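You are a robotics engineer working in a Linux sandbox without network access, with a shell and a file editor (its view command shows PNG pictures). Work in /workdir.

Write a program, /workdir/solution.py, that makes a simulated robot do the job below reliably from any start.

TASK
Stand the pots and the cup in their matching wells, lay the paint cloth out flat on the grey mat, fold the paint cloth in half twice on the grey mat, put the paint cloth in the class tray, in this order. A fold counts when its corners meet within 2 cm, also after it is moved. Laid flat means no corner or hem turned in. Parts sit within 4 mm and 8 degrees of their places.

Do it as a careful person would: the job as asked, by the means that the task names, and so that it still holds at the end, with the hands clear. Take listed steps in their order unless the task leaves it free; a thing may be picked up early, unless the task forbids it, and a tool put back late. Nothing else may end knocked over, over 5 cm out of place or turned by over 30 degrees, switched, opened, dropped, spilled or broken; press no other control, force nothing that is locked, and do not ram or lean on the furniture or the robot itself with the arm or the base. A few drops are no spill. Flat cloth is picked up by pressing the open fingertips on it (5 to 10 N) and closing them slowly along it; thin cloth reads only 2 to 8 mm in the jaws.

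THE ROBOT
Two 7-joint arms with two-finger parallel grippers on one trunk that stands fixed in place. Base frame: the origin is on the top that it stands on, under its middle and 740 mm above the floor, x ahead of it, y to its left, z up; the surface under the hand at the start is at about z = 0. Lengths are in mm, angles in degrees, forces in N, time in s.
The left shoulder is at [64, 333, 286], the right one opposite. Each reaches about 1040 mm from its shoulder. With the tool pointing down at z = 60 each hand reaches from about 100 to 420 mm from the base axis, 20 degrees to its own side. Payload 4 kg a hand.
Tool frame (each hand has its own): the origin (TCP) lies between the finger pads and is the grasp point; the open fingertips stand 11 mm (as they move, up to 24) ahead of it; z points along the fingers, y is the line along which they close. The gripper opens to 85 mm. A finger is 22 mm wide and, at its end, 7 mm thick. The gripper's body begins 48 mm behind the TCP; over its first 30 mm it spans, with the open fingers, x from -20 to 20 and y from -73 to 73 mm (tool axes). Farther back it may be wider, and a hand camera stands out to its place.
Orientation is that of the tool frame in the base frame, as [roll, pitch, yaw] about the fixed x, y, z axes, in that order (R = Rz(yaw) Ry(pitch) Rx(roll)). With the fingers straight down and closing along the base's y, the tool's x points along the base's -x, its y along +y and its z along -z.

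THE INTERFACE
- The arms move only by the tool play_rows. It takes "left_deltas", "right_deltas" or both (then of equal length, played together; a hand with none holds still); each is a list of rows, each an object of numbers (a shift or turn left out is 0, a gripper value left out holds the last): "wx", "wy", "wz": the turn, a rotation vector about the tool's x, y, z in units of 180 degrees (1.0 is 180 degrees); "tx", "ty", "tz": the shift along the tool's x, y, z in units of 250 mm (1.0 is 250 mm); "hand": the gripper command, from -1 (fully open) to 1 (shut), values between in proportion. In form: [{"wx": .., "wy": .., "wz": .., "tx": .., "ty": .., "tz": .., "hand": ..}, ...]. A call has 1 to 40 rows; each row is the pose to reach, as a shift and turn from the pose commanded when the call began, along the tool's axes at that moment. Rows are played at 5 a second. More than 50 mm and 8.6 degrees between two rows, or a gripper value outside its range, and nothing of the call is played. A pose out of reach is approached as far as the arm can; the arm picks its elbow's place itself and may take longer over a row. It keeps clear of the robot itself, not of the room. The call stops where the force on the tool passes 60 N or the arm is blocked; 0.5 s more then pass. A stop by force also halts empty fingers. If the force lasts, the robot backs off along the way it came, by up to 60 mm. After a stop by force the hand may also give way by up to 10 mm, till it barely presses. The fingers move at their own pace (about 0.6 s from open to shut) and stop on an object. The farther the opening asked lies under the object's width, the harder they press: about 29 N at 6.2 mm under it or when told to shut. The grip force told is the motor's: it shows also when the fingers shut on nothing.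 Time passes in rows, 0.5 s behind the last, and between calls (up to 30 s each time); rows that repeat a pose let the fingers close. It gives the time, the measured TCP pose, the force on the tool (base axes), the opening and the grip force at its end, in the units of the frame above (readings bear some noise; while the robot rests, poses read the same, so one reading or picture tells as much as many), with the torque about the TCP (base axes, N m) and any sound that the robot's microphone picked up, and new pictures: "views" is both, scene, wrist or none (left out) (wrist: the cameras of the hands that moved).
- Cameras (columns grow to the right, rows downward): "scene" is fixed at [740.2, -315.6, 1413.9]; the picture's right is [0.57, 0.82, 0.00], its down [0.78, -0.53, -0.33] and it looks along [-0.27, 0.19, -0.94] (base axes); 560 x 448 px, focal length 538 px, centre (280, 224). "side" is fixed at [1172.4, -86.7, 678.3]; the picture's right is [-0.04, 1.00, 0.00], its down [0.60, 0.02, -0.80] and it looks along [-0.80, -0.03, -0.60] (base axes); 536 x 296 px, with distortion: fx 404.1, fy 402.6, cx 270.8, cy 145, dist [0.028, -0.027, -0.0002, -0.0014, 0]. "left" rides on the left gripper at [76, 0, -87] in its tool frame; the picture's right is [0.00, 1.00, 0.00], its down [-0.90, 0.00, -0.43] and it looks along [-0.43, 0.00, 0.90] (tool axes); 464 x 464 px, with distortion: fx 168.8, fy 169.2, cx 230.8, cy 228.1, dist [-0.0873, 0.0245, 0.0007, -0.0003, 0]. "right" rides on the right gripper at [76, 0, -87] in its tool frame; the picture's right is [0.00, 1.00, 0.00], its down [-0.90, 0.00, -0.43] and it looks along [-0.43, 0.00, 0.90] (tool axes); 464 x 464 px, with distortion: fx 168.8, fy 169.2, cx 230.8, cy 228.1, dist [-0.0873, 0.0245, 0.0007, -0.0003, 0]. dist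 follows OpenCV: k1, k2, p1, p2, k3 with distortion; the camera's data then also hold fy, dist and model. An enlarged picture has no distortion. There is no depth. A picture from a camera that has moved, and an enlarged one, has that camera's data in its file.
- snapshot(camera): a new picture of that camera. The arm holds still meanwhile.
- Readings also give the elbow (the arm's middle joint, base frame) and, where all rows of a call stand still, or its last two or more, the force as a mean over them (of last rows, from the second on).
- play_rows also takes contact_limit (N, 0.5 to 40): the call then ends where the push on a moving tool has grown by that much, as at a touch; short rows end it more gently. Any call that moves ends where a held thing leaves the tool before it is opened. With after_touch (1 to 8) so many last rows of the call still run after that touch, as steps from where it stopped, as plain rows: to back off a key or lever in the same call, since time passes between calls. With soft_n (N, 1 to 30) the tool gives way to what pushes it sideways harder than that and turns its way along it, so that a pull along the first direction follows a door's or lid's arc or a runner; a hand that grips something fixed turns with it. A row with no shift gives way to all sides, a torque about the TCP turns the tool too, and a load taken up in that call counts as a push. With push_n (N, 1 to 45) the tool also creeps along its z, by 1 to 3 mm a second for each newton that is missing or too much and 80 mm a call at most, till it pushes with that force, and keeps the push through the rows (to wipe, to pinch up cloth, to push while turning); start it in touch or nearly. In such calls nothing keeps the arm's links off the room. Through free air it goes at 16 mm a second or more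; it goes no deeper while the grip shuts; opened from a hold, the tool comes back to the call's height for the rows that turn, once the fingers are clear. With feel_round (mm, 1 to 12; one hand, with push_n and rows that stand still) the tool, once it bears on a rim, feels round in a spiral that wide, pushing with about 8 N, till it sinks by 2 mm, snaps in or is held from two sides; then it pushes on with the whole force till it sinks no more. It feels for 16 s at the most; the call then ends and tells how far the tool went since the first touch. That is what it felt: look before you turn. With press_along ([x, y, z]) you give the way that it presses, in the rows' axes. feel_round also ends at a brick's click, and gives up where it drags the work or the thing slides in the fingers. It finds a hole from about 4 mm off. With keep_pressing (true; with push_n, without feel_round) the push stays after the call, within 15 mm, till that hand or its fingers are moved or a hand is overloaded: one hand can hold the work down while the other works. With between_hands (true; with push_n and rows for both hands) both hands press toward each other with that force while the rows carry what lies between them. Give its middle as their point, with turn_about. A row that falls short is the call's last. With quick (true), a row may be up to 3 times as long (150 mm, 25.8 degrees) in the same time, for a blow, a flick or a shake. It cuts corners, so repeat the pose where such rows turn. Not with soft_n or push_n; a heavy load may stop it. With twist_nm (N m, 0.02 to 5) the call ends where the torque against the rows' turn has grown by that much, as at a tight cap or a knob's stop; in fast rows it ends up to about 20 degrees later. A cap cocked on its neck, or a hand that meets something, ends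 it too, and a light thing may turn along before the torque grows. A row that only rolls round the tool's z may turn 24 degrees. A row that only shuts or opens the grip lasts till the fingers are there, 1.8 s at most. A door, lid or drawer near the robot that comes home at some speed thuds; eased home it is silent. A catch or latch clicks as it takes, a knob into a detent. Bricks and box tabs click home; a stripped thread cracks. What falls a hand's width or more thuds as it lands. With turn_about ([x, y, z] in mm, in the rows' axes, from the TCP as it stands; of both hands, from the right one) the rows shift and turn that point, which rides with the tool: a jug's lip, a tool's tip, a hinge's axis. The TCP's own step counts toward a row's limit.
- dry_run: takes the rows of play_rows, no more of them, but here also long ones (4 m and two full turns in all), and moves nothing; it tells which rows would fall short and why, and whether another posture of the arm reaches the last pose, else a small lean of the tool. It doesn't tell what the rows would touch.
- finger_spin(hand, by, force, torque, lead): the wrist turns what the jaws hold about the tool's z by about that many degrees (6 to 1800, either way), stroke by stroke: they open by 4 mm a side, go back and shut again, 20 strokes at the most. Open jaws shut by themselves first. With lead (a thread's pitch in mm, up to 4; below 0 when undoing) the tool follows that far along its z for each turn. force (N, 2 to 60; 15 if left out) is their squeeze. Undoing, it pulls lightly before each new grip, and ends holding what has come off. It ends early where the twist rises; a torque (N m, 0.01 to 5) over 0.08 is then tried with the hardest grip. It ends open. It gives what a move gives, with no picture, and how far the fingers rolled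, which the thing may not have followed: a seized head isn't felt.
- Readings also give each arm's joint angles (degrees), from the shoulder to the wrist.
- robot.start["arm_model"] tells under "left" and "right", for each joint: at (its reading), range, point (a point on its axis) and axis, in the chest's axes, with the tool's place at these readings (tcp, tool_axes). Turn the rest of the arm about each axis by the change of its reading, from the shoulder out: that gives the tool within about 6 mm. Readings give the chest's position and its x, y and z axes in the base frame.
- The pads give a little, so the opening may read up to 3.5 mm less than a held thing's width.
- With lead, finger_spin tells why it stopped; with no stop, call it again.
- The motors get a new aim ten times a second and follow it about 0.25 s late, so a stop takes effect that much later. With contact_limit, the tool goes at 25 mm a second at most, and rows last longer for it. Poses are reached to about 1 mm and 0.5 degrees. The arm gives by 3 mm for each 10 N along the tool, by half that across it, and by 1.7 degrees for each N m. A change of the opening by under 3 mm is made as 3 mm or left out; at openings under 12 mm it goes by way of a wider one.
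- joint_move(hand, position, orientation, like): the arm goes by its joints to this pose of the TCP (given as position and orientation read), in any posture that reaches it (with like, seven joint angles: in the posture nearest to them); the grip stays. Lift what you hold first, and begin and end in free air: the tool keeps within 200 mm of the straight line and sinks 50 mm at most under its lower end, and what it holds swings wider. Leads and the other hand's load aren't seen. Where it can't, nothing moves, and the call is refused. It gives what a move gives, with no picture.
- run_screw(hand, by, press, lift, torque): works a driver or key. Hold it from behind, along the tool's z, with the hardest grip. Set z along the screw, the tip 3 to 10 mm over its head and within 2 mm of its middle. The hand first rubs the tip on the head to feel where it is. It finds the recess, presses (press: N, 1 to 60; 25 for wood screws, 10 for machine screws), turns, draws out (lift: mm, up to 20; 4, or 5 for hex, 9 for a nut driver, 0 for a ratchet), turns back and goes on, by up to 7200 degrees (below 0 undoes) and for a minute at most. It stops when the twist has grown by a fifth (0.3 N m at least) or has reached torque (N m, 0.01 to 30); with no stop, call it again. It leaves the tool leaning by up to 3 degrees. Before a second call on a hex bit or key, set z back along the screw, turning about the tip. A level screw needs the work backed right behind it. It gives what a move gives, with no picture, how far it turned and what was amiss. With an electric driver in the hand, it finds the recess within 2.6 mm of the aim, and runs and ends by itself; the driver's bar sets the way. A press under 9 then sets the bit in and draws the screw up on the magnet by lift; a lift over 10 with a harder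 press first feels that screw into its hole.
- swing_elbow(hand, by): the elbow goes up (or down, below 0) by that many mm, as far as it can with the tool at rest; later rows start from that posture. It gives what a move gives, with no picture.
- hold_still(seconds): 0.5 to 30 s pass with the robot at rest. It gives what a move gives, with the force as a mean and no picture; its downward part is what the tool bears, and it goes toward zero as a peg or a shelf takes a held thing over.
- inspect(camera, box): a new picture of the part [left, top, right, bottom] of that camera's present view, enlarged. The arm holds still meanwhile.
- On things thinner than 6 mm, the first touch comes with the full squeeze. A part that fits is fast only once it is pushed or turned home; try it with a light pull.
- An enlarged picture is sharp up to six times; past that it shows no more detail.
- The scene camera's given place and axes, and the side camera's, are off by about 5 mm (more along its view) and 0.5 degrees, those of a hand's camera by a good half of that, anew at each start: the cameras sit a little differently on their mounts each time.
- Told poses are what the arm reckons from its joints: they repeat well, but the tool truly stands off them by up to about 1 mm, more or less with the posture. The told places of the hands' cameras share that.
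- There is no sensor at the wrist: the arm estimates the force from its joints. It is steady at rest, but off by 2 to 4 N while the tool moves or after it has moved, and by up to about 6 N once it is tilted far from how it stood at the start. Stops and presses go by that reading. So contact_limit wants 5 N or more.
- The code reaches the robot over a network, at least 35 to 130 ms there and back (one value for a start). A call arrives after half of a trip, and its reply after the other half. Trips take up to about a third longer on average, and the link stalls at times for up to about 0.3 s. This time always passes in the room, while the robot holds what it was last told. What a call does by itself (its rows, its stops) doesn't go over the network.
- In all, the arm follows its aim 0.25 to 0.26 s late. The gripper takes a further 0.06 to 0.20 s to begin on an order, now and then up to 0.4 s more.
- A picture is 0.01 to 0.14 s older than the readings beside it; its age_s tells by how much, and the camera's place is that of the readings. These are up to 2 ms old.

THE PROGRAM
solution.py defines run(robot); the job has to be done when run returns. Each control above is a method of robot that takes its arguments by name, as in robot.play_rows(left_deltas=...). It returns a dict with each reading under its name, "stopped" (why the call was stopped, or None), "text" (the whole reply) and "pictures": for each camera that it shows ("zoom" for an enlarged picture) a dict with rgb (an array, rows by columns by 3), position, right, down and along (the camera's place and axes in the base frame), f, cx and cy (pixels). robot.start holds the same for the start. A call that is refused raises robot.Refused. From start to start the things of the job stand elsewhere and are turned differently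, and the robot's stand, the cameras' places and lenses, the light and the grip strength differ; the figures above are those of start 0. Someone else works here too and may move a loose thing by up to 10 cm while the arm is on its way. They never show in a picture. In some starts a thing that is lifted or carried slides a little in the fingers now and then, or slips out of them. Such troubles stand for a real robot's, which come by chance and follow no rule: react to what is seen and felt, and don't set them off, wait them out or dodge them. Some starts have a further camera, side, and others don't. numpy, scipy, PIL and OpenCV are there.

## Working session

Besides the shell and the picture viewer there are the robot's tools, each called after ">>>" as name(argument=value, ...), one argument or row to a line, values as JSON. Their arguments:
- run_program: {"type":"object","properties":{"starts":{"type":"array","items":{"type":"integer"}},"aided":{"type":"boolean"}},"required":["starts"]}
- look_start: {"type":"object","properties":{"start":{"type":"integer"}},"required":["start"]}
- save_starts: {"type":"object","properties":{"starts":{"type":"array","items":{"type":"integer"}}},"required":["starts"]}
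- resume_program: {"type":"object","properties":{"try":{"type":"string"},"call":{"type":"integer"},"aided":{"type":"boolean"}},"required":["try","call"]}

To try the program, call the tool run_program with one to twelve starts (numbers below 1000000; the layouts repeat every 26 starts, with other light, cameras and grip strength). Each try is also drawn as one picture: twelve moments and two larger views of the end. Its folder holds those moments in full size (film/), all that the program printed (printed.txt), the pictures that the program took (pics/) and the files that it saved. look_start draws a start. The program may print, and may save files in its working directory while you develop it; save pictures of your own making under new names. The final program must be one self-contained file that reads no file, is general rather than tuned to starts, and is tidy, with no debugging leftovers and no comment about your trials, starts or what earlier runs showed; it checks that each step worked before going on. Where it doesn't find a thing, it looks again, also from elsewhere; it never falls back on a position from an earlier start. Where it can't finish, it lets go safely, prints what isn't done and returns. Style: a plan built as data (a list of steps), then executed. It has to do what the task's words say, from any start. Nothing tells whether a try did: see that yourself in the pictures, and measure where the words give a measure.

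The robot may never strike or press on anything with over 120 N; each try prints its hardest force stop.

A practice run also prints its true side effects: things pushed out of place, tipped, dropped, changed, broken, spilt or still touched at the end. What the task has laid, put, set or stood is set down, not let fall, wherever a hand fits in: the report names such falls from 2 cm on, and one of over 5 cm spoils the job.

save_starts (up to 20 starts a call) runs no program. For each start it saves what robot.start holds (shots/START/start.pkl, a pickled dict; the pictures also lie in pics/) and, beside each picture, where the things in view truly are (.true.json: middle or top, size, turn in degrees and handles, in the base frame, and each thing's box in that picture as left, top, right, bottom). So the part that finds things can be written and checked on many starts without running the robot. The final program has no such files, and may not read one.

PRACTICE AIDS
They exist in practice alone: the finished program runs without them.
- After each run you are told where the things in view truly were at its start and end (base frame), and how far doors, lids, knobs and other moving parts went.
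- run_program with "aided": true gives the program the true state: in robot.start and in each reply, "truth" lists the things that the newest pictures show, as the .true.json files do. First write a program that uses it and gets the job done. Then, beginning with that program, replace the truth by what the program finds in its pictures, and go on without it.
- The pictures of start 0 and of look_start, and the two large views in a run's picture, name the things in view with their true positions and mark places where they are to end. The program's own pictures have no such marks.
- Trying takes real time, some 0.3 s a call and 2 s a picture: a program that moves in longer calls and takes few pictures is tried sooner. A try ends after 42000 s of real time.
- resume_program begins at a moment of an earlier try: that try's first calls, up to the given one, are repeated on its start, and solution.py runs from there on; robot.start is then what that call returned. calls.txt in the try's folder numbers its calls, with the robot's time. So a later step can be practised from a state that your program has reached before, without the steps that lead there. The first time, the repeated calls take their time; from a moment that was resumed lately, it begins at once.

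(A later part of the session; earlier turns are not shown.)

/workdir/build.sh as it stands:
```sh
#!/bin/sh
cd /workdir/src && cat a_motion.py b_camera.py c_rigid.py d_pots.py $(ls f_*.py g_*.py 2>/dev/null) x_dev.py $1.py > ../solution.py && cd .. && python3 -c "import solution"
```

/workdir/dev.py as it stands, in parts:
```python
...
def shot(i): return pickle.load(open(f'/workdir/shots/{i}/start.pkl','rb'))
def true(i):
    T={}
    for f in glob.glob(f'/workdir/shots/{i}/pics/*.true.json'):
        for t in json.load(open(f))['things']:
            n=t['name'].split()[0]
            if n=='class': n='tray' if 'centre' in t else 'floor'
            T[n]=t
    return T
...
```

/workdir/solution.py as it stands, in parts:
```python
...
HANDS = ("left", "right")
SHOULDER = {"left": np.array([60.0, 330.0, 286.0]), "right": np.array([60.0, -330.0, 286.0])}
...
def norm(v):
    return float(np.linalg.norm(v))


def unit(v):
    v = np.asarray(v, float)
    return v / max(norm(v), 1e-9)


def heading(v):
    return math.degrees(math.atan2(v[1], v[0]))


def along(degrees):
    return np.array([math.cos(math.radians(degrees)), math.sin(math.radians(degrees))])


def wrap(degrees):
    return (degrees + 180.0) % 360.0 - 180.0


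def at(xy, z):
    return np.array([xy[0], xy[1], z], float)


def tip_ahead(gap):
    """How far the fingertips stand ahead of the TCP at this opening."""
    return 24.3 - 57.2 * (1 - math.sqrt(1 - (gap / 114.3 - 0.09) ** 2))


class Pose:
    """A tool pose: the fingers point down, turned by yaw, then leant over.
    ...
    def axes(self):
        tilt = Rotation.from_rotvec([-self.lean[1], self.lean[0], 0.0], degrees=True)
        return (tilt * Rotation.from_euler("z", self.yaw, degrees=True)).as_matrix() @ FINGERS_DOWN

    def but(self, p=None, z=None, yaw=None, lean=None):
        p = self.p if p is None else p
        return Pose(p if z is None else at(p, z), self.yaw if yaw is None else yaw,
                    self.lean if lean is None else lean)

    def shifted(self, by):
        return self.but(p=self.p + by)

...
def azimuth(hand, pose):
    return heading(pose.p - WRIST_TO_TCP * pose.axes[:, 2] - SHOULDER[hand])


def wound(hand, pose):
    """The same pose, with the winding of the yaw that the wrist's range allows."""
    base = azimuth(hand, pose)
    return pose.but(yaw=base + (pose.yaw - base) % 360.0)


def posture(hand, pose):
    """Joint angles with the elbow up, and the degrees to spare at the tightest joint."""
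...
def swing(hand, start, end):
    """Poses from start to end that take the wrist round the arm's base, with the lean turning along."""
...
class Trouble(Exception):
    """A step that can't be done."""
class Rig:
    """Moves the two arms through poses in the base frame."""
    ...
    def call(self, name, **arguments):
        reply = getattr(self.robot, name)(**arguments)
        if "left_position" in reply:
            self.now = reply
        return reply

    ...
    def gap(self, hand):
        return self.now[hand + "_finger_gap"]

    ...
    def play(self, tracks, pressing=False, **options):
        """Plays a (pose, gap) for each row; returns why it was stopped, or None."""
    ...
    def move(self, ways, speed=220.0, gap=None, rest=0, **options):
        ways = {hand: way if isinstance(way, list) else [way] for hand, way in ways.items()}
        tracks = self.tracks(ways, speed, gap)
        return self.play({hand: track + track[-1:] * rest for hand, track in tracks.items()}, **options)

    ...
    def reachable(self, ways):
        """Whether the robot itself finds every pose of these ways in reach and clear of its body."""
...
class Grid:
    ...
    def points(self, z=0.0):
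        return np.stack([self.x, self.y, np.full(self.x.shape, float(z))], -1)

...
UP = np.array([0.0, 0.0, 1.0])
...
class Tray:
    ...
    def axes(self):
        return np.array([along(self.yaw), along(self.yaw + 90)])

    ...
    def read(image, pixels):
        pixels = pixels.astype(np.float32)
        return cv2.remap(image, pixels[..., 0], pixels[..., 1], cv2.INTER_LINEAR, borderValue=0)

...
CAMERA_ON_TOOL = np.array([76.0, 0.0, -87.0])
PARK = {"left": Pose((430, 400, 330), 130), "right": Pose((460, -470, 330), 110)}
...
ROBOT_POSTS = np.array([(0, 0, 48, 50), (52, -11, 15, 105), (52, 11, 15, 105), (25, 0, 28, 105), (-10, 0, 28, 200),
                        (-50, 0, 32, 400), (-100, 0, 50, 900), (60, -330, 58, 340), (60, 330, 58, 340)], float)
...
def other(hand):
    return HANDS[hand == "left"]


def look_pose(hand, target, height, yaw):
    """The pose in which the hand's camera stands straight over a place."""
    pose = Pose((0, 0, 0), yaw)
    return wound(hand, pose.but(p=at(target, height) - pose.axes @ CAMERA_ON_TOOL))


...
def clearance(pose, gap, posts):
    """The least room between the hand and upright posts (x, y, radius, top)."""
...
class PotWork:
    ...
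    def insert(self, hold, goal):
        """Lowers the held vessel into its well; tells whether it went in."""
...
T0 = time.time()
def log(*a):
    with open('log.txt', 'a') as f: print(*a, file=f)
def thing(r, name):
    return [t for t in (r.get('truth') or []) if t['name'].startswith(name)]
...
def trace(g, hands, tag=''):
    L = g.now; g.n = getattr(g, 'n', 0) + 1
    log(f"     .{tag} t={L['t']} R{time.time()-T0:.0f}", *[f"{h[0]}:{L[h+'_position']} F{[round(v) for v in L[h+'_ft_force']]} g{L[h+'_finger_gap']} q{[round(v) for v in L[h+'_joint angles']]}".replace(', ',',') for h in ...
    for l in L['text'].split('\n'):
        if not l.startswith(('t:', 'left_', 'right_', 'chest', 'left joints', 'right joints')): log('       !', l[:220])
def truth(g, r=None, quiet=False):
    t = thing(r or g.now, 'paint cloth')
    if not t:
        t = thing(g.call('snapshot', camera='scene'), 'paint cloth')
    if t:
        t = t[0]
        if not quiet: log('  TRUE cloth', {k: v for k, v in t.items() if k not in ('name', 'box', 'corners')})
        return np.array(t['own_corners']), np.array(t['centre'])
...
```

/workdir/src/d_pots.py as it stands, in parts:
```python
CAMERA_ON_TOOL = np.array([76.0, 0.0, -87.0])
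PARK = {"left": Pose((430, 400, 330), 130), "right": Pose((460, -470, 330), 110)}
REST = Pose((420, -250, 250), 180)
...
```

```bash
cd /workdir && cat > src/f_hands.py <<'EOF'

LONG, SHORT = 360.0, 280.0
DIAGONAL = math.hypot(LONG, SHORT)
TIP = tip_ahead(0)
Pinch = collections.namedtuple("Pinch", "xy inward top")


def tip_pose(point, yaw, lean):
    pose = Pose((0, 0, 0), yaw, lean)
    return pose.but(p=point - TIP * pose.axes[:, 2])


def tip_of(pose):
    return pose.p + TIP * pose.axes[:, 2]


def eased(hand, point, yaw, apart=(0.0, 0.0)):
    """The pose with the fingertips at a point that leans as little as the arm's joints allow, or None."""
    outward = unit(point[:2] - SHOULDER[hand][:2])
    for lean in sorted(range(-72, 43, 6), key=abs):
        pose = tip_pose(point, yaw, apart + lean * outward)
        if posture(hand, pose)[1] > 10:
            return pose
    return None


def pinch_pose(hand, pinch, yaw, apart=(0.0, 0.0)):
    """The pose in which both fingertips bear on the cloth alike, or None."""
    least = apart @ along(yaw)
    for tilt in sorted(range(-42, 43, 6), key=lambda tilt: abs(tilt - least)):
        point = at(pinch.xy, pinch.top + 11 * abs(math.sin(math.radians(tilt))))
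        pose = wound(hand, tip_pose(point, yaw, tilt * along(yaw)))
        if posture(hand, pose)[1] > 8 and clearance(pose, 30, ROBOT_POSTS) > 10:
            return pose
    return None


def leans_apart(points):
    """How each of two hands that work close together leans away from the other."""
    if len(points) < 2:
        return [np.zeros(2)]
    between = (points[0] - points[1])[:2]
    lean = unit(between) * np.clip((250 - norm(between)) / 7, 0, 20)
    return [lean, -lean]


def follow(starts, paths):
    """Each hand's poses along its path of (fingertip point, turn since the start), or None."""
    ways = {hand: [] for hand in starts}
    for stage in zip(*paths):
        for hand, (point, turn), apart in zip(starts, stage, leans_apart([point for point, _ in stage])):
            ways[hand].append(eased(hand, point, starts[hand].yaw + turn, apart))
            if ways[hand][-1] is None:
                return None
    return ways


class ClothHands:
    """Pinches cloth with one hand or both, carries it and lets it go."""

    def __init__(self, rig):
        self.rig = rig
        self.gap, self.press, self.steps = 30.0, 1.5, 5

    def approach(self, poses):
        """Ways to just over these poses, with an idle hand going out of the way."""
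        ways = {}
        for hand in HANDS:
            here = self.rig.pose(hand)
            goal = poses[hand].shifted(70 * UP) if hand in poses else PARK[hand]
            if hand in poses or norm(here.p - goal.p) > 30:
                lifted = here.but(z=max(here.p[2], 130))
                ways[hand] = [lifted] + swing(hand, lifted, goal.but(z=max(goal.p[2], 130))) + [goal]
        count = max(map(len, ways.values()))
        return {hand: way[:-1] + way[-1:] * (count + 1 - len(way)) for hand, way in ways.items()}

    def plan(self, choices, hands=HANDS):
        """The easiest of the choices (cost, pinches, paths) that the robot can play: its poses and ways."""
        options = []
        for cost, pinches, paths in choices:
            aparts = leans_apart([pinch.xy for pinch in pinches])
            for order in itertools.permutations(hands, len(pinches)):
                for sides in itertools.product((-90, 90), repeat=len(pinches)):
                    poses = {hand: pinch_pose(hand, pinch, pinch.inward + side, apart)
                             for hand, pinch, side, apart in zip(order, pinches, sides, aparts)}
                    ways = None if None in poses.values() else follow(poses, paths)
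                    if ways:
                        options.append((cost + self.strain({h: [poses[h]] + ways[h] for h in poses}), poses, ways))
        for cost, poses, ways in sorted(options, key=lambda option: option[0])[:10]:
            log("  plan", round(cost), {h: (round(p.yaw), p.lean.round().tolist()) for h, p in poses.items()})  #D
            approach = self.approach(poses)
            count = len(next(iter(ways.values()))) + 1
            if self.rig.reachable({hand: way + ([poses[hand]] + ways[hand] if hand in poses else way[-1:] * count)
                                   for hand, way in approach.items()}):
                return poses, ways
        return None

    def strain(self, ways):
        """What speaks against these ways: leans, far turns of the wrists, and hands or arms in each other's way."""
        cost = 0.0
        for hand, way in ways.items():
            cost += norm(way[0].lean) + np.mean([norm(pose.lean) for pose in way])
            cost += 0.05 * abs(way[0].yaw - self.rig.pose(hand).yaw)
            cost += 0.3 * max(max(abs(pose.yaw - azimuth(hand, pose) - 180) for pose in way) - 120, 0)
        if len(ways) == 2:
            pairs = list(zip(ways["left"], ways["right"]))
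            cost += 0.5 * max(max(right.p[1] - left.p[1] + 40 for left, right in pairs), 0)
            cameras = [norm(left.p - right.p + (left.axes - right.axes) @ CAMERA_ON_TOOL) for left, right in pairs]
            cost += 0.3 * max(max(min(norm(pairs[0][0].p - pairs[0][1].p), 250) + 100 - apart
                                  for apart in cameras), 0) * (norm(pairs[0][0].p - pairs[0][1].p) < 270)
        return cost

    def pinch(self, poses):
        """Presses the open fingertips on the cloth and closes them along it."""
        rig = self.rig

        def level(pose, gap, press):
            return pose.shifted((TIP - tip_ahead(gap)) * pose.axes[:, 2] - press * UP)

        rig.move({hand: level(pose, self.gap, -12) for hand, pose in poses.items()}, speed=120, gap=self.gap)
        gaps = [*np.linspace(self.gap, 13, self.steps), 0, 0, 0]
        rig.play({hand: [(level(pose, self.gap, press), self.gap) for press in (-6, -2, self.press, self.press)]
                  for hand, pose in poses.items()}, pressing=True)
        rig.play({hand: [(level(pose, gap, self.press + 0.1 * (k % 2)), gap) for k, gap in enumerate(gaps)]
                  for hand, pose in poses.items()}, pressing=True)

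    def holding(self, hands):
        return all(self.rig.gap(hand) > 0.35 for hand in hands)

    def stretch(self, limit):
        """Moves the hands apart till the cloth between them is taut; returns their distance."""
        rig = self.rig
        here = {hand: rig.pose(hand) for hand in HANDS}
        between = tip_of(here["left"]) - tip_of(here["right"])
        step = unit(between) * (limit - norm(between)) / 2
        rig.move({"left": here["left"].shifted(step), "right": here["right"].shifted(-step)}, speed=25, contact_limit=6)
        return norm(tip_of(rig.pose("left")) - tip_of(rig.pose("right")))

    def release(self, hands, outward=(0.0, 0.0)):
        rig = self.rig
        here = {hand: rig.pose(hand) for hand in hands}
        moves = [(0, 0, 20), (0, 0, 40), (0, 0, 45), (8, 8, 45), (14, 25, 45), (14, 60, 45)]
        rig.play({hand: [(pose.shifted(at(np.multiply(outward, away), up)), gap) for away, up, gap in moves]
                  for hand, pose in here.items()})
EOF
cat > src/e5.py <<'EOF'
import os
def look(g, xy, tag, zoom=False):
    pose = eased('right', at(xy, 0), 0) and None
    yaw = heading(np.asarray(xy[:2]) - SHOULDER['right'][:2]) + 180
    pose = look_pose('right', xy, 450, yaw)
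    here = {h: g.pose(h) for h in HANDS}
    ways = {}
    for h, goal in (('left', PARK['left'].but(yaw=180)), ('right', pose)):
        up = here[h].but(z=max(here[h].p[2], 130)); ways[h] = [up, goal]
    g.move(ways, gap=85, rest=1, views='wrist')
    log('LOOK', tag)
    C, m = truth(g)
    if zoom: g.call('inspect', camera='right', box=[112, 20, 352, 260])
    if g.now['t'] > 330 or time.time() - T0 > 3300: raise Trouble('time')
    return C[:, :2], m

def lay_path(end, d, hang, drag, turn=0):
    s = hang + drag
    return [(at(end - d * s * a, z), turn) for a, z in ((1, hang + 15), (0.85, hang * 0.8), (0.5, hang * 0.4), (0.25, hang * 0.15), (0.1, 14), (0, 5))]

def one_hand(g, H, mat, xy, inward):
    choices = []
    for dev in (0, -25, 25):
      for way, ex in ((90, 200), (-90, -230), (0, 210), (45, 200), (135, 200)):
        d = along(way); end = mat + (40, 0) + d * ex
        turn = wrap(way + 180 - inward - dev)
        for t in (turn, turn - math.copysign(180, turn)):
            choices.append((abs(dev) * 0.3 + 0.1 * abs(t) + (way != 90) * 20, [Pinch(xy, inward + dev, 0)], [[(at(xy, 60), 0), (at(xy + 50 * along(inward), 250), 0), (at(xy + 80 * along(inward), 440), 0)] + lay_path(end, d, 430, 60, t)]))
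    poses, ways = H.plan(choices)
    g.move(H.approach(poses), gap=H.gap); H.pinch(poses)
    g.move({h: w[:4] for h, w in ways.items()}); g.move({h: w[4:] for h, w in ways.items()}, speed=170)
    H.release(poses)

def two_hand(g, H, mat, pinches, hang, way, edge):
    y0 = max(mat[1] - 70, 0) if edge < 400 else mat[1] - 30
    x0 = mat[0] + 70
    a, b = pinches[0].xy, pinches[1].xy
    if a[1] < b[1]: pinches = pinches[::-1]; a, b = b, a
    turn = wrap(90 - heading(a - b)); span = norm(a - b) - 8
    d = along(way); end = np.array([x0, y0]) + d * (hang / 2 - 10)
    mid = lay_path(end, d, hang, 70)
    paths = [[(at(p.xy, 50), 0), (at((p.xy + mid[0][0][:2] + (0, s * span / 2)) / 2, hang * 0.7), turn / 2), (mid[0][0] + (0, s * span / 2, 0), turn)] for p, s in zip(pinches, (1, -1))]
    poses, ways = H.plan([(0, pinches, paths)])
    g.move(H.approach(poses), gap=H.gap); H.pinch(poses)
    g.move(ways, speed=170, rest=1, views='wrist'); truth(g)
    if not H.holding(HANDS):
        log('MISSED'); g.move({h: w[0] for h, w in ways.items()}); H.release(poses); return
    span = H.stretch(edge + 20); log('SPAN', span, edge); g.call('hold_still', seconds=0.5); trace(g, HANDS); truth(g)
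    if 'side' in g.robot.start['pictures']: g.call('snapshot', camera='side')
    span -= 6
    ways = follow({h: g.pose(h) for h in HANDS}, [[(p + (0, s * span / 2, 0), 0) for p, _ in mid] for s in (1, -1)])
    g.move(ways, speed=150, rest=1, views='wrist'); truth(g)
    H.release(poses, d)

def edge_pinches(a, b, inside, inset, side=16, top=0):
    e = unit(b - a); n = np.array([-e[1], e[0]]); n *= np.sign(n @ (inside[:2] - a))
    return [Pinch(a + e * side + n * inset, heading(n), top), Pinch(b - e * side + n * inset, heading(n), top)]

def fold(g, H, options, inset, top, over):
    choices = []
    for a, b, a2, b2 in options:
        P = edge_pinches(a, b, (a2 + b2) / 2, inset, top=top); Q = edge_pinches(a2, b2, (a + b) / 2, over)
        paths = []
        for p, q in zip(P, Q):
            L = norm(q.xy - p.xy)
            paths.append([(at(p.xy + (q.xy - p.xy) * s, z), 0) for s, z in ((0.02, 25), (0.15, 0.25 * L), (0.35, 0.36 * L), (0.55, 0.37 * L), (0.8, 0.24 * L), (0.95, 30), (1, 6 + 2 * top))])
        choices.append((0, P, paths))
    poses, ways = H.plan(choices)
    g.move(H.approach(poses), gap=H.gap); H.pinch(poses)
    g.move({h: w[:2] for h, w in ways.items()}, speed=120, views='wrist'); truth(g)
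    g.move({h: w[2:] for h, w in ways.items()}, speed=120, rest=1, views='wrist'); truth(g)
    w = ways['left']; H.release(poses, unit((w[-1].p - w[0].p)[:2]))

def run(robot):
    g = Rig(robot); H = ClothHands(g); log(os.getcwd())
    mat = np.array(thing(robot.start, 'grey mat')[0]['top'])[:2]
    inset = 12 if mat[0] < 380 else 22; log('inset', inset)
    try:
        C, m = truth(g); C = C[:, :2]
        d = unit(m[:2] - C[3]); one_hand(g, H, mat, C[3] + 25 * d, heading(d))
        C, m = look(g, mat + (40, -20), 'kite')
        d = unit(C[1] - C[3])
        two_hand(g, H, mat, [Pinch(C[3] + 26 * d, heading(d), 0), Pinch(C[1] - 26 * d, heading(-d), 0)], 230, 180, DIAGONAL - 30)
        C, m = look(g, mat + (40, -20), 'triangle')
        pairs = sorted([(0, 1), (2, 3)], key=lambda p: -norm(C[p[0]] - C[p[1]]))
        i, j = pairs[0]
        two_hand(g, H, mat, edge_pinches(C[i], C[j], m, inset, 22), SHORT, 180, LONG - 20)
        C, m = look(g, mat + (60, -50), 'flat1', True)
        i, j = pairs[1]
        two_hand(g, H, mat, edge_pinches(C[i], C[j], m, inset), SHORT, 0, LONG - 10)
        C, m = look(g, mat + (60, -50), 'flat2', True)
        k = 0 if norm(C[0] - C[1]) < norm(C[1] - C[2]) else 1
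        C = np.roll(C, -k, axis=0)
        fold(g, H, [(C[0], C[1], C[3], C[2]), (C[3], C[2], C[0], C[1])], inset, 0, 0)
        C, m = look(g, m, 'fold1', True)
        C = np.roll(C, -k, axis=0)
        a, b = (C[0] + C[3]) / 2, (C[1] + C[2]) / 2
        n = np.array([-(b - a)[1], (b - a)[0]]); n = unit(n * np.sign(n @ (m[:2] - a))) * (LONG / 2 - 8)
        fold(g, H, [(a, a + n, b, b + n), (b, b + n, a, a + n)], inset, 1, 0)
        C, m = look(g, m, 'fold2', True)
    except Exception as e:
        import traceback; log(traceback.format_exc())
EOF
./build.sh e5 && python3 - <<'EOF'
import sys; sys.path.insert(0,'/workdir')
import solution as S, numpy as np, dev, time, os
os.chdir('/tmp')
class R:
    class Refused(Exception): pass
    def __init__(s,i): s.start=dev.shot(i)
    def dry_run(s,**k): return {'text':'ok'}
for i in (0,10,22,25,4):
    g=S.Rig(R(i)); H=S.ClothHands(g); T=dev.true(i); C=np.array(T['paint']['own_corners'])[:,:2]; m=np.array(T['paint']['centre']); mat=np.array(T['grey']['top'])[:2]
    print(i,mat,C[3])
    g.move=lambda ways,**k: print('   ',{h:[(p.p.round().astype(int).tolist(),round(p.yaw),round(S.norm(p.lean))) for p in (w if isinstance(w,list) else [w])][-5:] for h,w in ways.items()})
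    H.pinch=lambda p:None; H.release=lambda *a:None
    t=time.time(); d=S.unit(m[:2]-C[3]); S.one_hand(g,H,mat,C[3]+25*d,S.heading(d)); print(time.time()-t)
EOF
```

```text
0 [410. 120.] [ 284. -260.]
    {'left': [([398, -167, 240], 68, 0), ([363, -209, 204], 102, 0), ([324, -248, 167], 136, 0), ([280, -285, 130], 171, 0), ([280, -285, 94], 171, 0)], 'right': [([470, -484, 323], 73, 0), ([460, -470, 330], 110, 0), ([460, -470, 330], 110, 0), ([460, -470, 330], 110, 0), ([460, -470, 330], 110, 0)]}
    {'left': [([280, -285, 84], 171, 0), ([270, -329, 274], 171, 12), ([263, -352, 461], 171, 30), ([445, -164, 468], 180, 18)]}
    {'left': [([450, -96, 368], 180, 0), ([450, 75, 196], 180, 0), ([450, 198, 89], 180, 0), ([450, 271, 38], 180, 0), ([450, 320, 29], 180, 0)]}
0.37644076347351074
10 [360. 220.] [ 250. -173.]
    {'left': [([438, -102, 224], 66, 0), ([377, -142, 193], 99, 0), ([312, -174, 161], 132, 0), ([244, -197, 130], 165, 0), ([244, -197, 94], 165, 0)], 'right': [([473, -485, 311], 73, 0), ([460, -470, 330], 110, 0), ([460, -470, 330], 110, 0), ([460, -470, 330], 110, 0), ([460, -470, 330], 110, 0)]}
    {'left': [([244, -197, 84], 165, 0), ([231, -246, 274], 165, 0), ([222, -267, 463], 165, 18), ([398, -68, 469], 180, 6)]}
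    {'left': [([400, 4, 368], 180, 0), ([400, 175, 196], 180, 0), ([400, 298, 89], 180, 0), ([400, 371, 38], 180, 0), ([400, 420, 29], 180, 0)]}
0.3634307384490967
22 [360.  20.] [ 237. -365.]
    {'left': [([418, -130, 303], 36, 2), ([365, -230, 246], 72, 3), ([304, -320, 188], 108, 5), ([230, -388, 130], 144, 6), ([230, -388, 95], 144, 6)], 'right': [([431, -469, 342], 37, 0), ([446, -470, 336], 73, 0), ([460, -470, 330], 110, 0), ([460, -470, 330], 110, 0), ([460, -470, 330], 110, 0)]}
    {'left': [([232, -387, 84], 144, 6), ([221, -429, 272], 144, 24), ([214, -452, 458], 144, 42), ([394, -260, 466], 180, 30)]}
    {'left': [([399, -194, 368], 180, 6), ([400, -25, 196], 180, 0), ([400, 98, 89], 180, 0), ([400, 171, 38], 180, 0), ([400, 220, 29], 180, 0)]}
0.3137943744659424
25 [360. 120.] [ 229. -237.]
    {'left': [([426, -170, 231], 65, 0), ([361, -208, 197], 97, 0), ([293, -239, 164], 130, 0), ([221, -261, 130], 162, 0), ([221, -261, 94], 162, 0)], 'right': [([438, -474, 317], 73, 0), ([460, -470, 330], 110, 0), ([460, -470, 330], 110, 0), ([460, -470, 330], 110, 0), ([460, -470, 330], 110, 0)]}
    {'left': [([221, -261, 84], 162, 0), ([206, -308, 274], 162, 0), ([195, -327, 462], 162, 24), ([396, -164, 468], 180, 18)]}
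    {'left': [([400, -96, 368], 180, 0), ([400, 75, 196], 180, 0), ([400, 198, 89], 180, 0), ([400, 271, 38], 180, 0), ([400, 320, 29], 180, 0)]}
0.38696765899658203
4 [410. 170.] [ 258. -212.]
    {'left': [([445, -121, 223], 67, 0), ([386, -167, 192], 101, 0), ([322, -206, 161], 134, 0), ([253, -236, 130], 168, 0), ([253, -236, 94], 168, 0)], 'right': [([451, -510, 328], 73, 0), ([460, -470, 330], 110, 0), ([460, -470, 330], 110, 0), ([460, -470, 330], 110, 0), ([460, -470, 330], 110, 0)]}
    {'left': [([253, -236, 84], 168, 0), ([242, -285, 274], 168, 0), ([233, -305, 462], 168, 24), ([447, -116, 469], 180, 12)]}
    {'left': [([450, -46, 368], 180, 0), ([450, 125, 196], 180, 0), ([450, 248, 89], 180, 0), ([450, 321, 38], 180, 0), ([450, 370, 29], 180, 0)]}
0.34929370880126953
```

```bash
cd /workdir && python3 - <<'EOF'
import re
s=open('src/f_hands.py').read()
s=s.replace("""            cost += 0.05 * abs(way[0].yaw - self.rig.pose(hand).yaw)
""","""            cost += 0.05 * abs(way[0].yaw - self.rig.pose(hand).yaw)
            cost += 0.6 * max(max(-pose.p[1] * np.sign(SHOULDER[hand][1]) + 0.3 * pose.p[2] for pose in way) - 300, 0)
""")
open('src/f_hands.py','w').write(s)
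s=open('src/e5.py').read()
s=s.replace("((90, 200), (-90, -230), (0, 210), (45, 200), (135, 200))","((90, 140), (-90, 230), (0, 210), (45, 180), (135, 180))")
open('src/e5.py','w').write(s)
s=open('src/d_pots.py').read()
s=s.replace('"left": Pose((430, 400, 330), 130)','"left": Pose((400, 540, 330), 150)')
open('src/d_pots.py','w').write(s)
EOF
./build.sh e5 && cat > t8.py <<'EOF'
import sys; sys.path.insert(0,'/workdir')
import solution as S, numpy as np, dev, time, os
os.chdir('/tmp')
class R:
    class Refused(Exception): pass
    def __init__(s,i): s.start=dev.shot(i)
    def dry_run(s,**k): return {'text':'ok'}
for i in (0,10,22,25,4):
    g=S.Rig(R(i)); H=S.ClothHands(g); T=dev.true(i); C=np.array(T['paint']['own_corners'])[:,:2]; m=np.array(T['paint']['centre']); mat=np.array(T['grey']['top'])[:2]
    print(i,mat,C[3])
    cur={}
    def mv(ways,**k):
        ways={h:(w if isinstance(w,list) else [w]) for h,w in ways.items()}
        for h in ways: cur[h]=ways[h][-1]
        print('   ',{h[0]:[(*p.p.round().astype(int).tolist(),round(p.yaw),round(S.norm(p.lean))) for p in (w[0],w[-1])] for h,w in ways.items()})
    g.move=mv; p0=g.pose; g.pose=lambda h: cur.get(h) or p0(h); S.truth=lambda g:None; H.holding=lambda h:True; H.stretch=lambda l:l-20; g.call0=g.call
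    g.call=lambda n,**k: g.call0(n,**k) if n=='dry_run' else None
    H.pinch=lambda p:None; H.release=lambda *a:None
    t=time.time(); d=S.unit(m[:2]-C[3]); S.one_hand(g,H,mat,C[3]+25*d,S.heading(d))
    print(' diag'); S.two_hand(g,H,mat,[S.Pinch(mat+(40,140),-90,0),S.Pinch(mat+(40,-270),90,0)],230,180,426)
    y0=max(mat[1]-70,0); x0=mat[0]+70
    C=np.array([(x0-140,y0-180),(x0+140,y0-180),(x0+140,y0+180),(x0-140,y0+180)])
    print(' edge'); S.two_hand(g,H,mat,S.edge_pinches(C[1],C[2],C.mean(0),12),280,180,340)
    print(' edge'); S.two_hand(g,H,mat,S.edge_pinches(C[1],C[2],C.mean(0),12),280,0,340)
    print(' fold'); S.fold(g,H,[(C[0], C[1], C[3], C[2]), (C[3], C[2], C[0], C[1])],12,0,0)
    n=np.array([0,-172]);a,b=C[3],C[2]
    print(' fold2'); S.fold(g, H, [(a, a + n, b, b + n), (b, b + n, a, a + n)], 12, 1, 0)
    print(time.time()-t)
EOF
python3 t8.py 2>&1 | sed 's/, /,/g' | head -90
```

```text
0 [410. 120.] [ 284. -260.]
    {'l': [(453,-80,314,0,0),(400,540,330,150,0)],'r': [(488,-514,309,0,0),(285,-285,96,171,12)]}
    {'r': [(285,-284,84,171,12),(450,-230,469,180,0)]}
    {'r': [(450,-156,368,180,0),(450,260,29,180,0)]}
 diag
    {'l': [(400,540,330,150,0),(450,260,94,180,0)],'r': [(450,260,130,180,0),(450,-150,94,180,0)]}
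    {'l': [(450,260,74,180,0),(675,291,269,180,0)],'r': [(450,-150,74,180,0),(675,-111,269,180,0)]}
    {'l': [(675,300,269,180,0),(375,300,29,180,0)],'r': [(675,-120,269,180,0),(375,-120,29,180,0)]}
 edge
    {'l': [(375,300,130,180,0),(608,214,94,90,0)],'r': [(375,-120,130,180,0),(608,-114,94,90,0)]}
    {'l': [(608,214,74,90,0),(698,210,319,90,6)],'r': [(608,-114,74,90,0),(695,-112,319,90,12)]}
    {'l': [(698,217,319,90,6),(350,217,29,90,0)],'r': [(695,-119,319,90,12),(350,-117,29,90,0)]}
 edge
    {'l': [(350,217,130,90,0),(608,214,94,90,0)],'r': [(350,-117,130,90,0),(608,-114,94,90,0)]}
    {'l': [(608,214,74,90,0),(260,210,319,90,0)],'r': [(608,-114,74,90,0),(260,-110,319,90,0)]}
    {'l': [(260,217,319,90,0),(610,217,29,90,0)],'r': [(260,-117,319,90,0),(610,-117,29,90,0)]}
 fold
    {'l': [(610,217,130,90,0),(356,-118,94,0,0)],'r': [(610,-117,130,90,0),(604,-118,94,180,0)]}
    {'l': [(356,-111,49,0,0),(356,-66,111,0,0)],'r': [(604,-111,49,180,0),(604,-66,111,180,0)]}
    {'l': [(356,4,149,0,0),(356,230,30,0,0)],'r': [(604,4,149,180,0),(601,226,30,180,12)]}
 fold2
    {'l': [(356,230,130,0,0),(352,221,97,270,18)],'r': [(601,226,130,180,12),(352,67,97,90,18)]}
    {'l': [(357,221,48,270,16),(392,221,90,270,16)],'r': [(357,67,48,90,16),(392,67,90,90,16)]}
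    {'l': [(446,221,120,270,16),(620,221,31,270,16)],'r': [(446,67,120,90,16),(620,67,31,90,16)]}
0.5932836532592773
10 [360. 220.] [ 250. -173.]
    {'l': [(544,2,287,0,0),(400,540,330,150,0)],'r': [(497,-516,273,0,0),(251,-199,96,165,18)]}
    {'r': [(248,-194,84,165,12),(400,-130,469,180,0)]}
    {'r': [(400,-56,368,180,0),(398,356,29,180,12)]}
 diag
    {'l': [(400,540,330,150,0),(400,360,94,180,0)],'r': [(398,356,130,180,12),(400,-50,94,180,0)]}
    {'l': [(400,360,74,180,0),(625,391,269,180,0)],'r': [(400,-50,74,180,0),(625,-11,269,180,0)]}
    {'l': [(625,400,269,180,0),(327,401,29,180,6)],'r': [(625,-20,269,180,0),(325,-20,29,180,0)]}
 edge
    {'l': [(327,401,130,180,6),(558,314,94,90,0)],'r': [(325,-20,130,180,0),(558,-14,94,270,0)]}
    {'l': [(558,314,74,90,0),(650,310,319,90,0)],'r': [(558,-14,74,270,0),(646,-12,319,270,12)]}
    {'l': [(650,317,319,90,0),(305,317,29,90,12)],'r': [(648,-18,319,270,6),(300,-17,29,270,0)]}
 edge
    {'l': [(305,317,130,90,12),(558,314,94,90,0)],'r': [(300,-17,130,270,0),(558,-14,94,270,0)]}
    {'l': [(558,314,74,90,0),(210,310,319,90,0)],'r': [(558,-14,74,270,0),(210,-10,319,270,0)]}
    {'l': [(210,317,319,90,0),(560,317,29,90,0)],'r': [(210,-17,319,270,0),(560,-17,29,270,0)]}
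 fold
    {'l': [(560,317,130,90,0),(554,318,94,180,0)],'r': [(560,-17,130,270,0),(306,318,94,360,0)]}
    {'r': [(306,311,49,360,0),(306,266,111,360,0)],'l': [(554,311,49,180,0),(554,266,111,180,0)]}
    {'r': [(306,196,149,360,0),(306,-30,30,360,0)],'l': [(554,196,149,180,0),(554,-30,30,180,0)]}
 fold2
    {'l': [(554,-30,130,180,0),(558,321,97,270,18)],'r': [(306,-30,130,360,0),(558,167,97,270,18)]}
    {'l': [(553,321,48,270,16),(518,321,90,270,16)],'r': [(553,167,48,270,16),(518,167,90,270,16)]}
    {'l': [(464,321,120,270,16),(295,320,31,270,19)],'r': [(464,167,120,270,16),(290,167,31,270,16)]}
0.6224987506866455
22 [360.  20.] [ 237. -365.]
    {'l': [(459,-33,361,0,0),(400,540,330,150,0)],'r': [(417,-468,348,0,0),(242,-391,96,169,24)]}
    {'r': [(239,-392,83,169,18),(400,-330,469,180,0)]}
    {'r': [(400,-256,368,180,0),(400,160,29,180,0)]}
 diag
    {'l': [(400,540,330,150,0),(400,160,94,180,0)],'r': [(400,160,130,180,0),(400,-250,94,180,0)]}
    {'l': [(400,160,74,180,0),(625,191,269,180,0)],'r': [(400,-250,74,180,0),(625,-211,269,180,0)]}
    {'l': [(625,200,269,180,0),(325,200,29,180,0)],'r': [(625,-220,269,180,0),(327,-219,29,180,6)]}
 edge
    {'l': [(325,200,130,180,0),(558,164,94,90,0)],'r': [(327,-219,130,180,6),(558,-164,94,90,0)]}
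    {'l': [(558,164,74,90,0),(650,160,319,90,0)],'r': [(558,-164,74,90,0),(650,-160,319,90,0)]}
    {'l': [(650,167,319,90,0),(302,166,29,90,6)],'r': [(650,-167,319,90,0),(302,-166,29,90,6)]}
 edge
    {'l': [(302,166,130,90,6),(558,164,94,90,0)],'r': [(302,-166,130,90,6),(558,-164,94,90,0)]}
    {'l': [(558,164,74,90,0),(210,160,319,90,0)],'r': [(558,-164,74,90,0),(210,-160,319,90,0)]}
    {'l': [(210,167,319,90,0),(560,167,29,90,0)],'r': [(210,-167,319,90,0),(560,-167,29,90,0)]}
 fold
    {'l': [(560,167,130,90,0),(306,168,94,0,0)],'r': [(560,-167,130,90,0),(554,168,94,180,0)]}
    {'l': [(306,161,49,0,0),(306,116,111,0,0)],'r': [(554,161,49,180,0),(554,116,111,180,0)]}
    {'l': [(306,46,149,0,0),(306,-180,30,0,0)],'r': [(554,46,149,180,0),(554,-180,30,180,0)]}
 fold2
    {'l': [(306,-180,130,0,0),(302,164,95,270,0)],'r': [(554,-180,130,180,0),(302,17,97,90,18)]}
    {'l': [(309,169,48,270,13),(342,171,90,270,16)],'r': [(307,17,48,90,16),(342,17,90,90,16)]}
    {'l': [(396,171,120,270,16),(570,171,31,270,16)],'r': [(396,17,120,90,16),(570,17,31,90,16)]}
0.5015161037445068
25 [360. 120.] [ 229. -237.]
    {'l': [(539,-69,298,0,0),(400,540,330,150,0)],'r': [(395,-478,290,0,0),(231,-264,96,162,24)]}
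    {'r': [(230,-257,82,162,24),(400,-230,469,180,0)]}
    {'r': [(400,-156,368,180,0),(400,260,29,180,0)]}
 diag
    {'l': [(400,540,330,150,0),(400,260,94,180,0)],'r': [(400,260,130,180,0),(400,-150,94,180,0)]}
    {'l': [(400,260,74,180,0),(625,291,269,180,0)],'r': [(400,-150,74,180,0),(625,-111,269,180,0)]}
    {'l': [(625,300,269,180,0),(327,300,29,180,6)],'r': [(625,-120,269,180,0),(325,-120,29,180,0)]}
 edge
    {'l': [(327,300,130,180,6),(558,214,94,90,0)],'r': [(325,-120,130,180,0),(558,-114,94,90,0)]}
    {'l': [(558,214,74,90,0),(650,210,319,90,0)],'r': [(558,-114,74,90,0),(650,-110,319,90,0)]}
    {'l': [(650,217,319,90,0),(302,216,29,90,6)],'r': [(650,-117,319,90,0),(300,-117,29,90,0)]}
 edge
    {'l': [(302,216,130,90,6),(558,214,94,90,0)],'r': [(300,-117,130,90,0),(558,-114,94,90,0)]}
    {'l': [(558,214,74,90,0),(210,210,319,90,0)],'r': [(558,-114,74,90,0),(210,-110,319,90,0)]}
```

>>> run_program(
  starts=[0,10,22,25,13,2],
  aided=true,
)

```text
start 0: the program ran to its end; ended at 179 s after 61 calls; force stops 0; side effects: none; picture: runs/009_start0/film.png
truly, at the start (base frame, mm): white class paint pot middle [245.0, -245.0, 22.0], turned -40.0 degrees; yellow class paint pot middle [120.0, -74.0, 22.0], turned -73.0 degrees; red class paint pot middle [442.0, -197.0, 22.0], turned -99.0 degrees; blue class paint pot middle [374.0, -181.0, 22.0], turned -54.0 degrees; black class paint pot middle [283.0, -163.0, 22.0], turned -77.0 degrees; green rinsing cup middle [539.0, -170.0, 30.0], turned -109.0 degrees; paint cloth middle [259.0, -411.0, 21.0], its own corners [[284.0, -421.0, 1.0], [195.0, -478.0, 1.0], [350.0, -474.0, 1.0], [284.0, -260.0, 2.0]], 28% lying open; grey mat top [410.0, 120.0, 0.0], turned -90.0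 degrees; class tray top [522.0, -362.0, 6.0], turned -90.0 degrees; class tray middle [495.0, -362.0, 10.0], turned -90.0 degrees
truly, at the end (base frame, mm): white class paint pot middle [245.0, -245.0, 22.0], turned -40.0 degrees; yellow class paint pot middle [120.0, -74.0, 22.0], turned -73.0 degrees; red class paint pot middle [442.0, -197.0, 22.0], turned -99.0 degrees; blue class paint pot middle [374.0, -181.0, 22.0], turned -54.0 degrees; black class paint pot middle [283.0, -163.0, 22.0], turned -77.0 degrees; green rinsing cup middle [539.0, -170.0, 30.0], turned -109.0 degrees; paint cloth middle [644.0, 7.0, 22.0], its own corners [[578.0, 60.0, 1.0], [600.0, -75.0, 1.0], [705.0, -52.0, 1.0], [537.0, 11.0, 2.0]], 19% lying open; grey mat top [410.0, 120.0, 0.0], turned -90.0 degrees; class tray top [522.0, -362.0, 6.0], turned -90.0 degrees; teal t-shirt middle [274.0, 513.0, 31.0], its own corners (two of the hem, then the upper outer ends) [[197.0, 506.0, 1.0], [269.0, 516.0, 1.0], [325.0, 412.0, 1.0], [220.0, 588.0, 1.0]], the middle of its top edge [359.0, 489.0, 5.0], 20% lying open; folded teal t-shirt middle [531.0, 505.0, 31.0], turned -89.0 degrees; folded teal t-shirt middle [530.0, 497.0, 10.0], turned -91.0 degrees

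start 10: the program ran to its end; ended at 167 s after 67 calls; force stops 0; side effects: none; picture: runs/009_start10/film.png
truly, at the start (base frame, mm): white class paint pot middle [305.0, -75.0, 22.0], turned -164.0 degrees; yellow class paint pot middle [88.0, -228.0, 22.0], turned 54.0 degrees; red class paint pot middle [368.0, -106.0, 22.0], turned -90.0 degrees; blue class paint pot middle [160.0, -71.0, 22.0], turned -90.0 degrees; black class paint pot middle [67.0, -90.0, 22.0], turned 82.0 degrees; green rinsing cup middle [496.0, -70.0, 30.0], turned -102.0 degrees; paint cloth middle [210.0, -327.0, 22.0], its own corners [[234.0, -326.0, 1.0], [135.0, -421.0, 1.0], [302.0, -382.0, 1.0], [250.0, -173.0, 2.0]], 30% lying open; grey mat top [360.0, 220.0, 0.0], turned -90.0 degrees; class tray top [472.0, -262.0, 6.0], turned -90.0 degrees; class tray middle [445.0, -262.0, 10.0], turned -90.0 degrees
truly, at the end (base frame, mm): white class paint pot middle [305.0, -75.0, 22.0], turned -164.0 degrees; yellow class paint pot middle [88.0, -228.0, 22.0], turned 54.0 degrees; red class paint pot middle [368.0, -106.0, 22.0], turned -90.0 degrees; blue class paint pot middle [160.0, -71.0, 22.0], turned -90.0 degrees; black class paint pot middle [67.0, -90.0, 22.0], turned 82.0 degrees; green rinsing cup middle [499.0, -75.0, 30.0], turned -107.0 degrees; paint cloth middle [518.0, 11.0, 8.0], its own corners [[619.0, -77.0, 7.0], [361.0, -34.0, 7.0], [594.0, -47.0, 1.0], [586.0, -24.0, 5.0]], 31% lying open; grey mat top [360.0, 220.0, 0.0], turned -90.0 degrees; class tray top [472.0, -262.0, 6.0], turned -90.0 degrees; folded teal t-shirt middle [481.0, 605.0, 31.0], turned -89.0 degrees; folded teal t-shirt middle [480.0, 597.0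, 10.0], turned -91.0 degrees; teal t-shirt middle [224.0, 613.0, 31.0], its own corners (two of the hem, then the upper outer ends) [[147.0, 606.0, 1.0], [219.0, 616.0, 1.0], [275.0, 512.0, 1.0], [170.0, 688.0, 1.0]], the middle of its top edge [309.0, 589.0, 5.0], 20% lying open; class tray middle [445.0, -262.0, 10.0], turned -90.0 degrees

start 22: the program ran to its end; ended at 161 s after 61 calls; force stops 0; side effects: none; picture: runs/009_start22/film.png
truly, at the start (base frame, mm): white class paint pot middle [277.0, -277.0, 22.0], turned -157.0 degrees; yellow class paint pot middle [139.0, -286.0, 22.0], turned 29.0 degrees; red class paint pot middle [361.0, -266.0, 22.0], turned -36.0 degrees; blue class paint pot middle [-9.0, -161.0, 22.0], turned -63.0 degrees; black class paint pot middle [589.0, -275.0, 22.0], turned -3.0 degrees; green rinsing cup middle [479.0, -290.0, 30.0], turned -130.0 degrees; paint cloth middle [208.0, -515.0, 21.0], its own corners [[230.0, -519.0, 1.0], [141.0, -590.0, 1.0], [275.0, -579.0, 1.0], [237.0, -365.0, 1.0]], 28% lying open; grey mat top [360.0, 20.0, 0.0], turned -90.0 degrees; class tray top [472.0, -462.0, 6.0], turned -90.0 degrees; class tray middle [445.0, -462.0, 10.0], turned -90.0 degrees
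truly, at the end (base frame, mm): white class paint pot middle [277.0, -277.0, 22.0], turned -157.0 degrees; yellow class paint pot middle [139.0, -286.0, 22.0], turned 29.0 degrees; red class paint pot middle [361.0, -266.0, 22.0], turned -36.0 degrees; blue class paint pot middle [-9.0, -161.0, 22.0], turned -63.0 degrees; black class paint pot middle [589.0, -275.0, 22.0], turned -3.0 degrees; green rinsing cup middle [479.0, -290.0, 30.0], turned -130.0 degrees; paint cloth middle [453.0, 84.0, 13.0], its own corners [[536.0, 157.0, 2.0], [449.0, -53.0, 1.0], [557.0, -25.0, 17.0], [404.0, -4.0, 27.0]], 32% lying open; grey mat top [360.0, 20.0, 0.0], turned -90.0 degrees; class tray top [472.0, -462.0, 6.0], turned -90.0 degrees; folded teal t-shirt middle [481.0, 405.0, 31.0], turned -89.0 degrees; folded teal t-shirt middle [480.0, 397.0, 10.0], turned -91.0 degrees; teal t-shirt middle [224.0, 413.0, 31.0], its own corners (two of the hem, then the upper outer ends) [[147.0, 406.0, 1.0], [219.0, 416.0, 1.0], [275.0, 312.0, 1.0], [170.0, 488.0, 1.0]], the middle of its top edge [309.0, 389.0, 5.0], 20% lying open

start 25: the program ran to its end; ended at 200 s after 65 calls; force stops 0; side effects: none; picture: runs/009_start25/film.png
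truly, at the start (base frame, mm): white class paint pot middle [21.0, -197.0, 22.0], turned 125.0 degrees; yellow class paint pot middle [68.0, -52.0, 22.0], turned 20.0 degrees; red class paint pot middle [557.0, -180.0, 22.0], turned 42.0 degrees; blue class paint pot middle [106.0, -170.0, 22.0], turned 109.0 degrees; black class paint pot middle [307.0, -207.0, 22.0], turned -84.0 degrees; green rinsing cup middle [382.0, -164.0, 30.0], turned 55.0 degrees; paint cloth middle [182.0, -384.0, 24.0], its own corners [[195.0, -380.0, 1.0], [97.0, -451.0, 3.0], [266.0, -420.0, 1.0], [229.0, -237.0, 1.0]], 26% lying open; grey mat top [360.0, 120.0, 0.0], turned -90.0 degrees; class tray top [472.0, -362.0, 6.0], turned -90.0 degrees; class tray middle [445.0, -362.0, 10.0], turned -90.0 degrees
truly, at the end (base frame, mm): white class paint pot middle [21.0, -197.0, 22.0], turned 125.0 degrees; yellow class paint pot middle [68.0, -52.0, 22.0], turned 20.0 degrees; red class paint pot middle [557.0, -180.0, 22.0], turned 42.0 degrees; blue class paint pot middle [106.0, -170.0, 22.0], turned 109.0 degrees; black class paint pot middle [307.0, -207.0, 22.0], turned -84.0 degrees; green rinsing cup middle [382.0, -164.0, 30.0], turned 55.0 degrees; paint cloth middle [546.0, 148.0, 19.0], its own corners [[422.0, 159.0, 2.0], [600.0, 192.0, 25.0], [604.0, 212.0, 3.0], [541.0, 69.0, 14.0]], 19% lying open; grey mat top [360.0, 120.0, 0.0], turned -90.0 degrees; class tray top [472.0, -362.0, 6.0], turned -90.0 degrees; folded teal t-shirt middle [481.0, 505.0, 31.0], turned -89.0 degrees; folded teal t-shirt middle [480.0, 497.0, 10.0], turned -91.0 degrees; teal t-shirt middle [225.0, 513.0, 31.0], its own corners (two of the hem, then the upper outer ends) [[147.0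, 506.0, 1.0], [219.0, 516.0, 1.0], [275.0, 412.0, 1.0], [171.0, 588.0, 1.0]], the middle of its top edge [309.0, 489.0, 5.0], 20% lying open

start 13: the program ran to its end; ended at 181 s after 61 calls; force stops 0; side effects: none; picture: runs/009_start13/film.png
truly, at the start (base frame, mm): white class paint pot middle [305.0, -159.0, 22.0], turned -113.0 degrees; yellow class paint pot middle [204.0, -222.0, 22.0], turned -140.0 degrees; red class paint pot middle [371.0, -145.0, 22.0], turned -104.0 degrees; blue class paint pot middle [84.0, 64.0, 22.0], turned -81.0 degrees; black class paint pot middle [90.0, -58.0, 22.0], turned -130.0 degrees; green rinsing cup middle [543.0, -123.0, 30.0], turned 70.0 degrees; paint cloth middle [273.0, -345.0, 19.0], its own corners [[287.0, -344.0, 1.0], [193.0, -434.0, 4.0], [363.0, -382.0, 1.0], [282.0, -192.0, 1.0]], 28% lying open; grey mat top [410.0, 170.0, 0.0], turned -90.0 degrees; class tray top [522.0, -312.0, 6.0], turned -90.0 degrees; class tray middle [495.0, -312.0, 10.0], turned -90.0 degrees
truly, at the end (base frame, mm): white class paint pot middle [305.0, -159.0, 22.0], turned -113.0 degrees; yellow class paint pot middle [204.0, -222.0, 22.0], turned -140.0 degrees; red class paint pot middle [371.0, -145.0, 22.0], turned -104.0 degrees; blue class paint pot middle [84.0, 64.0, 22.0], turned -81.0 degrees; black class paint pot middle [90.0, -58.0, 22.0], turned -130.0 degrees; green rinsing cup middle [543.0, -123.0, 30.0], turned 70.0 degrees; paint cloth middle [233.0, 183.0, 16.0], its own corners [[135.0, 185.0, 3.0], [289.0, 210.0, 1.0], [327.0, 155.0, 1.0], [252.0, 141.0, 1.0]], 26% lying open; grey mat top [410.0, 170.0, 0.0], turned -90.0 degrees; class tray top [522.0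, -312.0, 6.0], turned -90.0 degrees; teal t-shirt middle [274.0, 563.0, 31.0], its own corners (two of the hem, then the upper outer ends) [[197.0, 556.0, 1.0], [269.0, 566.0, 1.0], [325.0, 462.0, 1.0], [220.0, 638.0, 1.0]], the middle of its top edge [359.0, 539.0, 5.0], 20% lying open; folded teal t-shirt middle [531.0, 555.0, 31.0], turned -89.0 degrees; folded teal t-shirt middle [530.0, 547.0, 10.0], turned -91.0 degrees

start 2: the program ran to its end; ended at 22 s after 16 calls; force stops 0; side effects: none; picture: runs/009_start2/film.png
truly, at the start (base frame, mm): white class paint pot middle [363.0, -70.0, 22.0], turned -87.0 degrees; yellow class paint pot middle [197.0, -161.0, 22.0], turned -43.0 degrees; red class paint pot middle [608.0, -68.0, 22.0], turned -25.0 degrees; blue class paint pot middle [234.0, -65.0, 22.0], turned -83.0 degrees; black class paint pot middle [296.0, -84.0, 22.0], turned -132.0 degrees; green rinsing cup middle [521.0, -66.0, 30.0], turned -178.0 degrees; paint cloth middle [229.0, -322.0, 22.0], its own corners [[240.0, -328.0, 1.0], [128.0, -376.0, 2.0], [305.0, -412.0, 1.0], [307.0, -189.0, 1.0]], 29% lying open; grey mat top [410.0, 220.0, 0.0], turned -90.0 degrees; class tray top [522.0, -262.0, 6.0], turned -90.0 degrees; class tray middle [495.0, -262.0, 10.0], turned -90.0 degrees
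truly, at the end (base frame, mm): white class paint pot middle [363.0, -70.0, 22.0], turned -87.0 degrees; yellow class paint pot middle [197.0, -161.0, 22.0], turned -43.0 degrees; red class paint pot middle [608.0, -68.0, 22.0], turned -25.0 degrees; blue class paint pot middle [234.0, -65.0, 22.0], turned -83.0 degrees; black class paint pot middle [296.0, -84.0, 22.0], turned -132.0 degrees; green rinsing cup middle [521.0, -66.0, 30.0], turned -178.0 degrees; paint cloth middle [463.0, -63.0, 30.0], its own corners [[359.0, -41.0, 10.0], [489.0, -88.0, 5.0], [439.0, -102.0, 10.0], [333.0, -92.0, 41.0]], 22% lying open; grey mat top [410.0, 220.0, 0.0], turned -90.0 degrees; class tray top [522.0, -262.0, 6.0], turned -90.0 degrees; teal t-shirt middle [275.0, 613.0, 31.0], its own corners (two of the hem, then the upper outer ends) [[197.0, 606.0, 1.0], [269.0, 616.0, 1.0], [325.0, 512.0, 1.0], [221.0, 688.0, 1.0]], the middle of its top edge [359.0, 589.0, 5.0], 20% lying open; folded teal t-shirt middle [531.0, 605.0, 31.0], turned -89.0 degrees; folded teal t-shirt middle [530.0, 597.0, 10.0], turned -91.0 degrees; class tray middle [495.0, -262.0, 10.0], turned -90.0 degrees
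```

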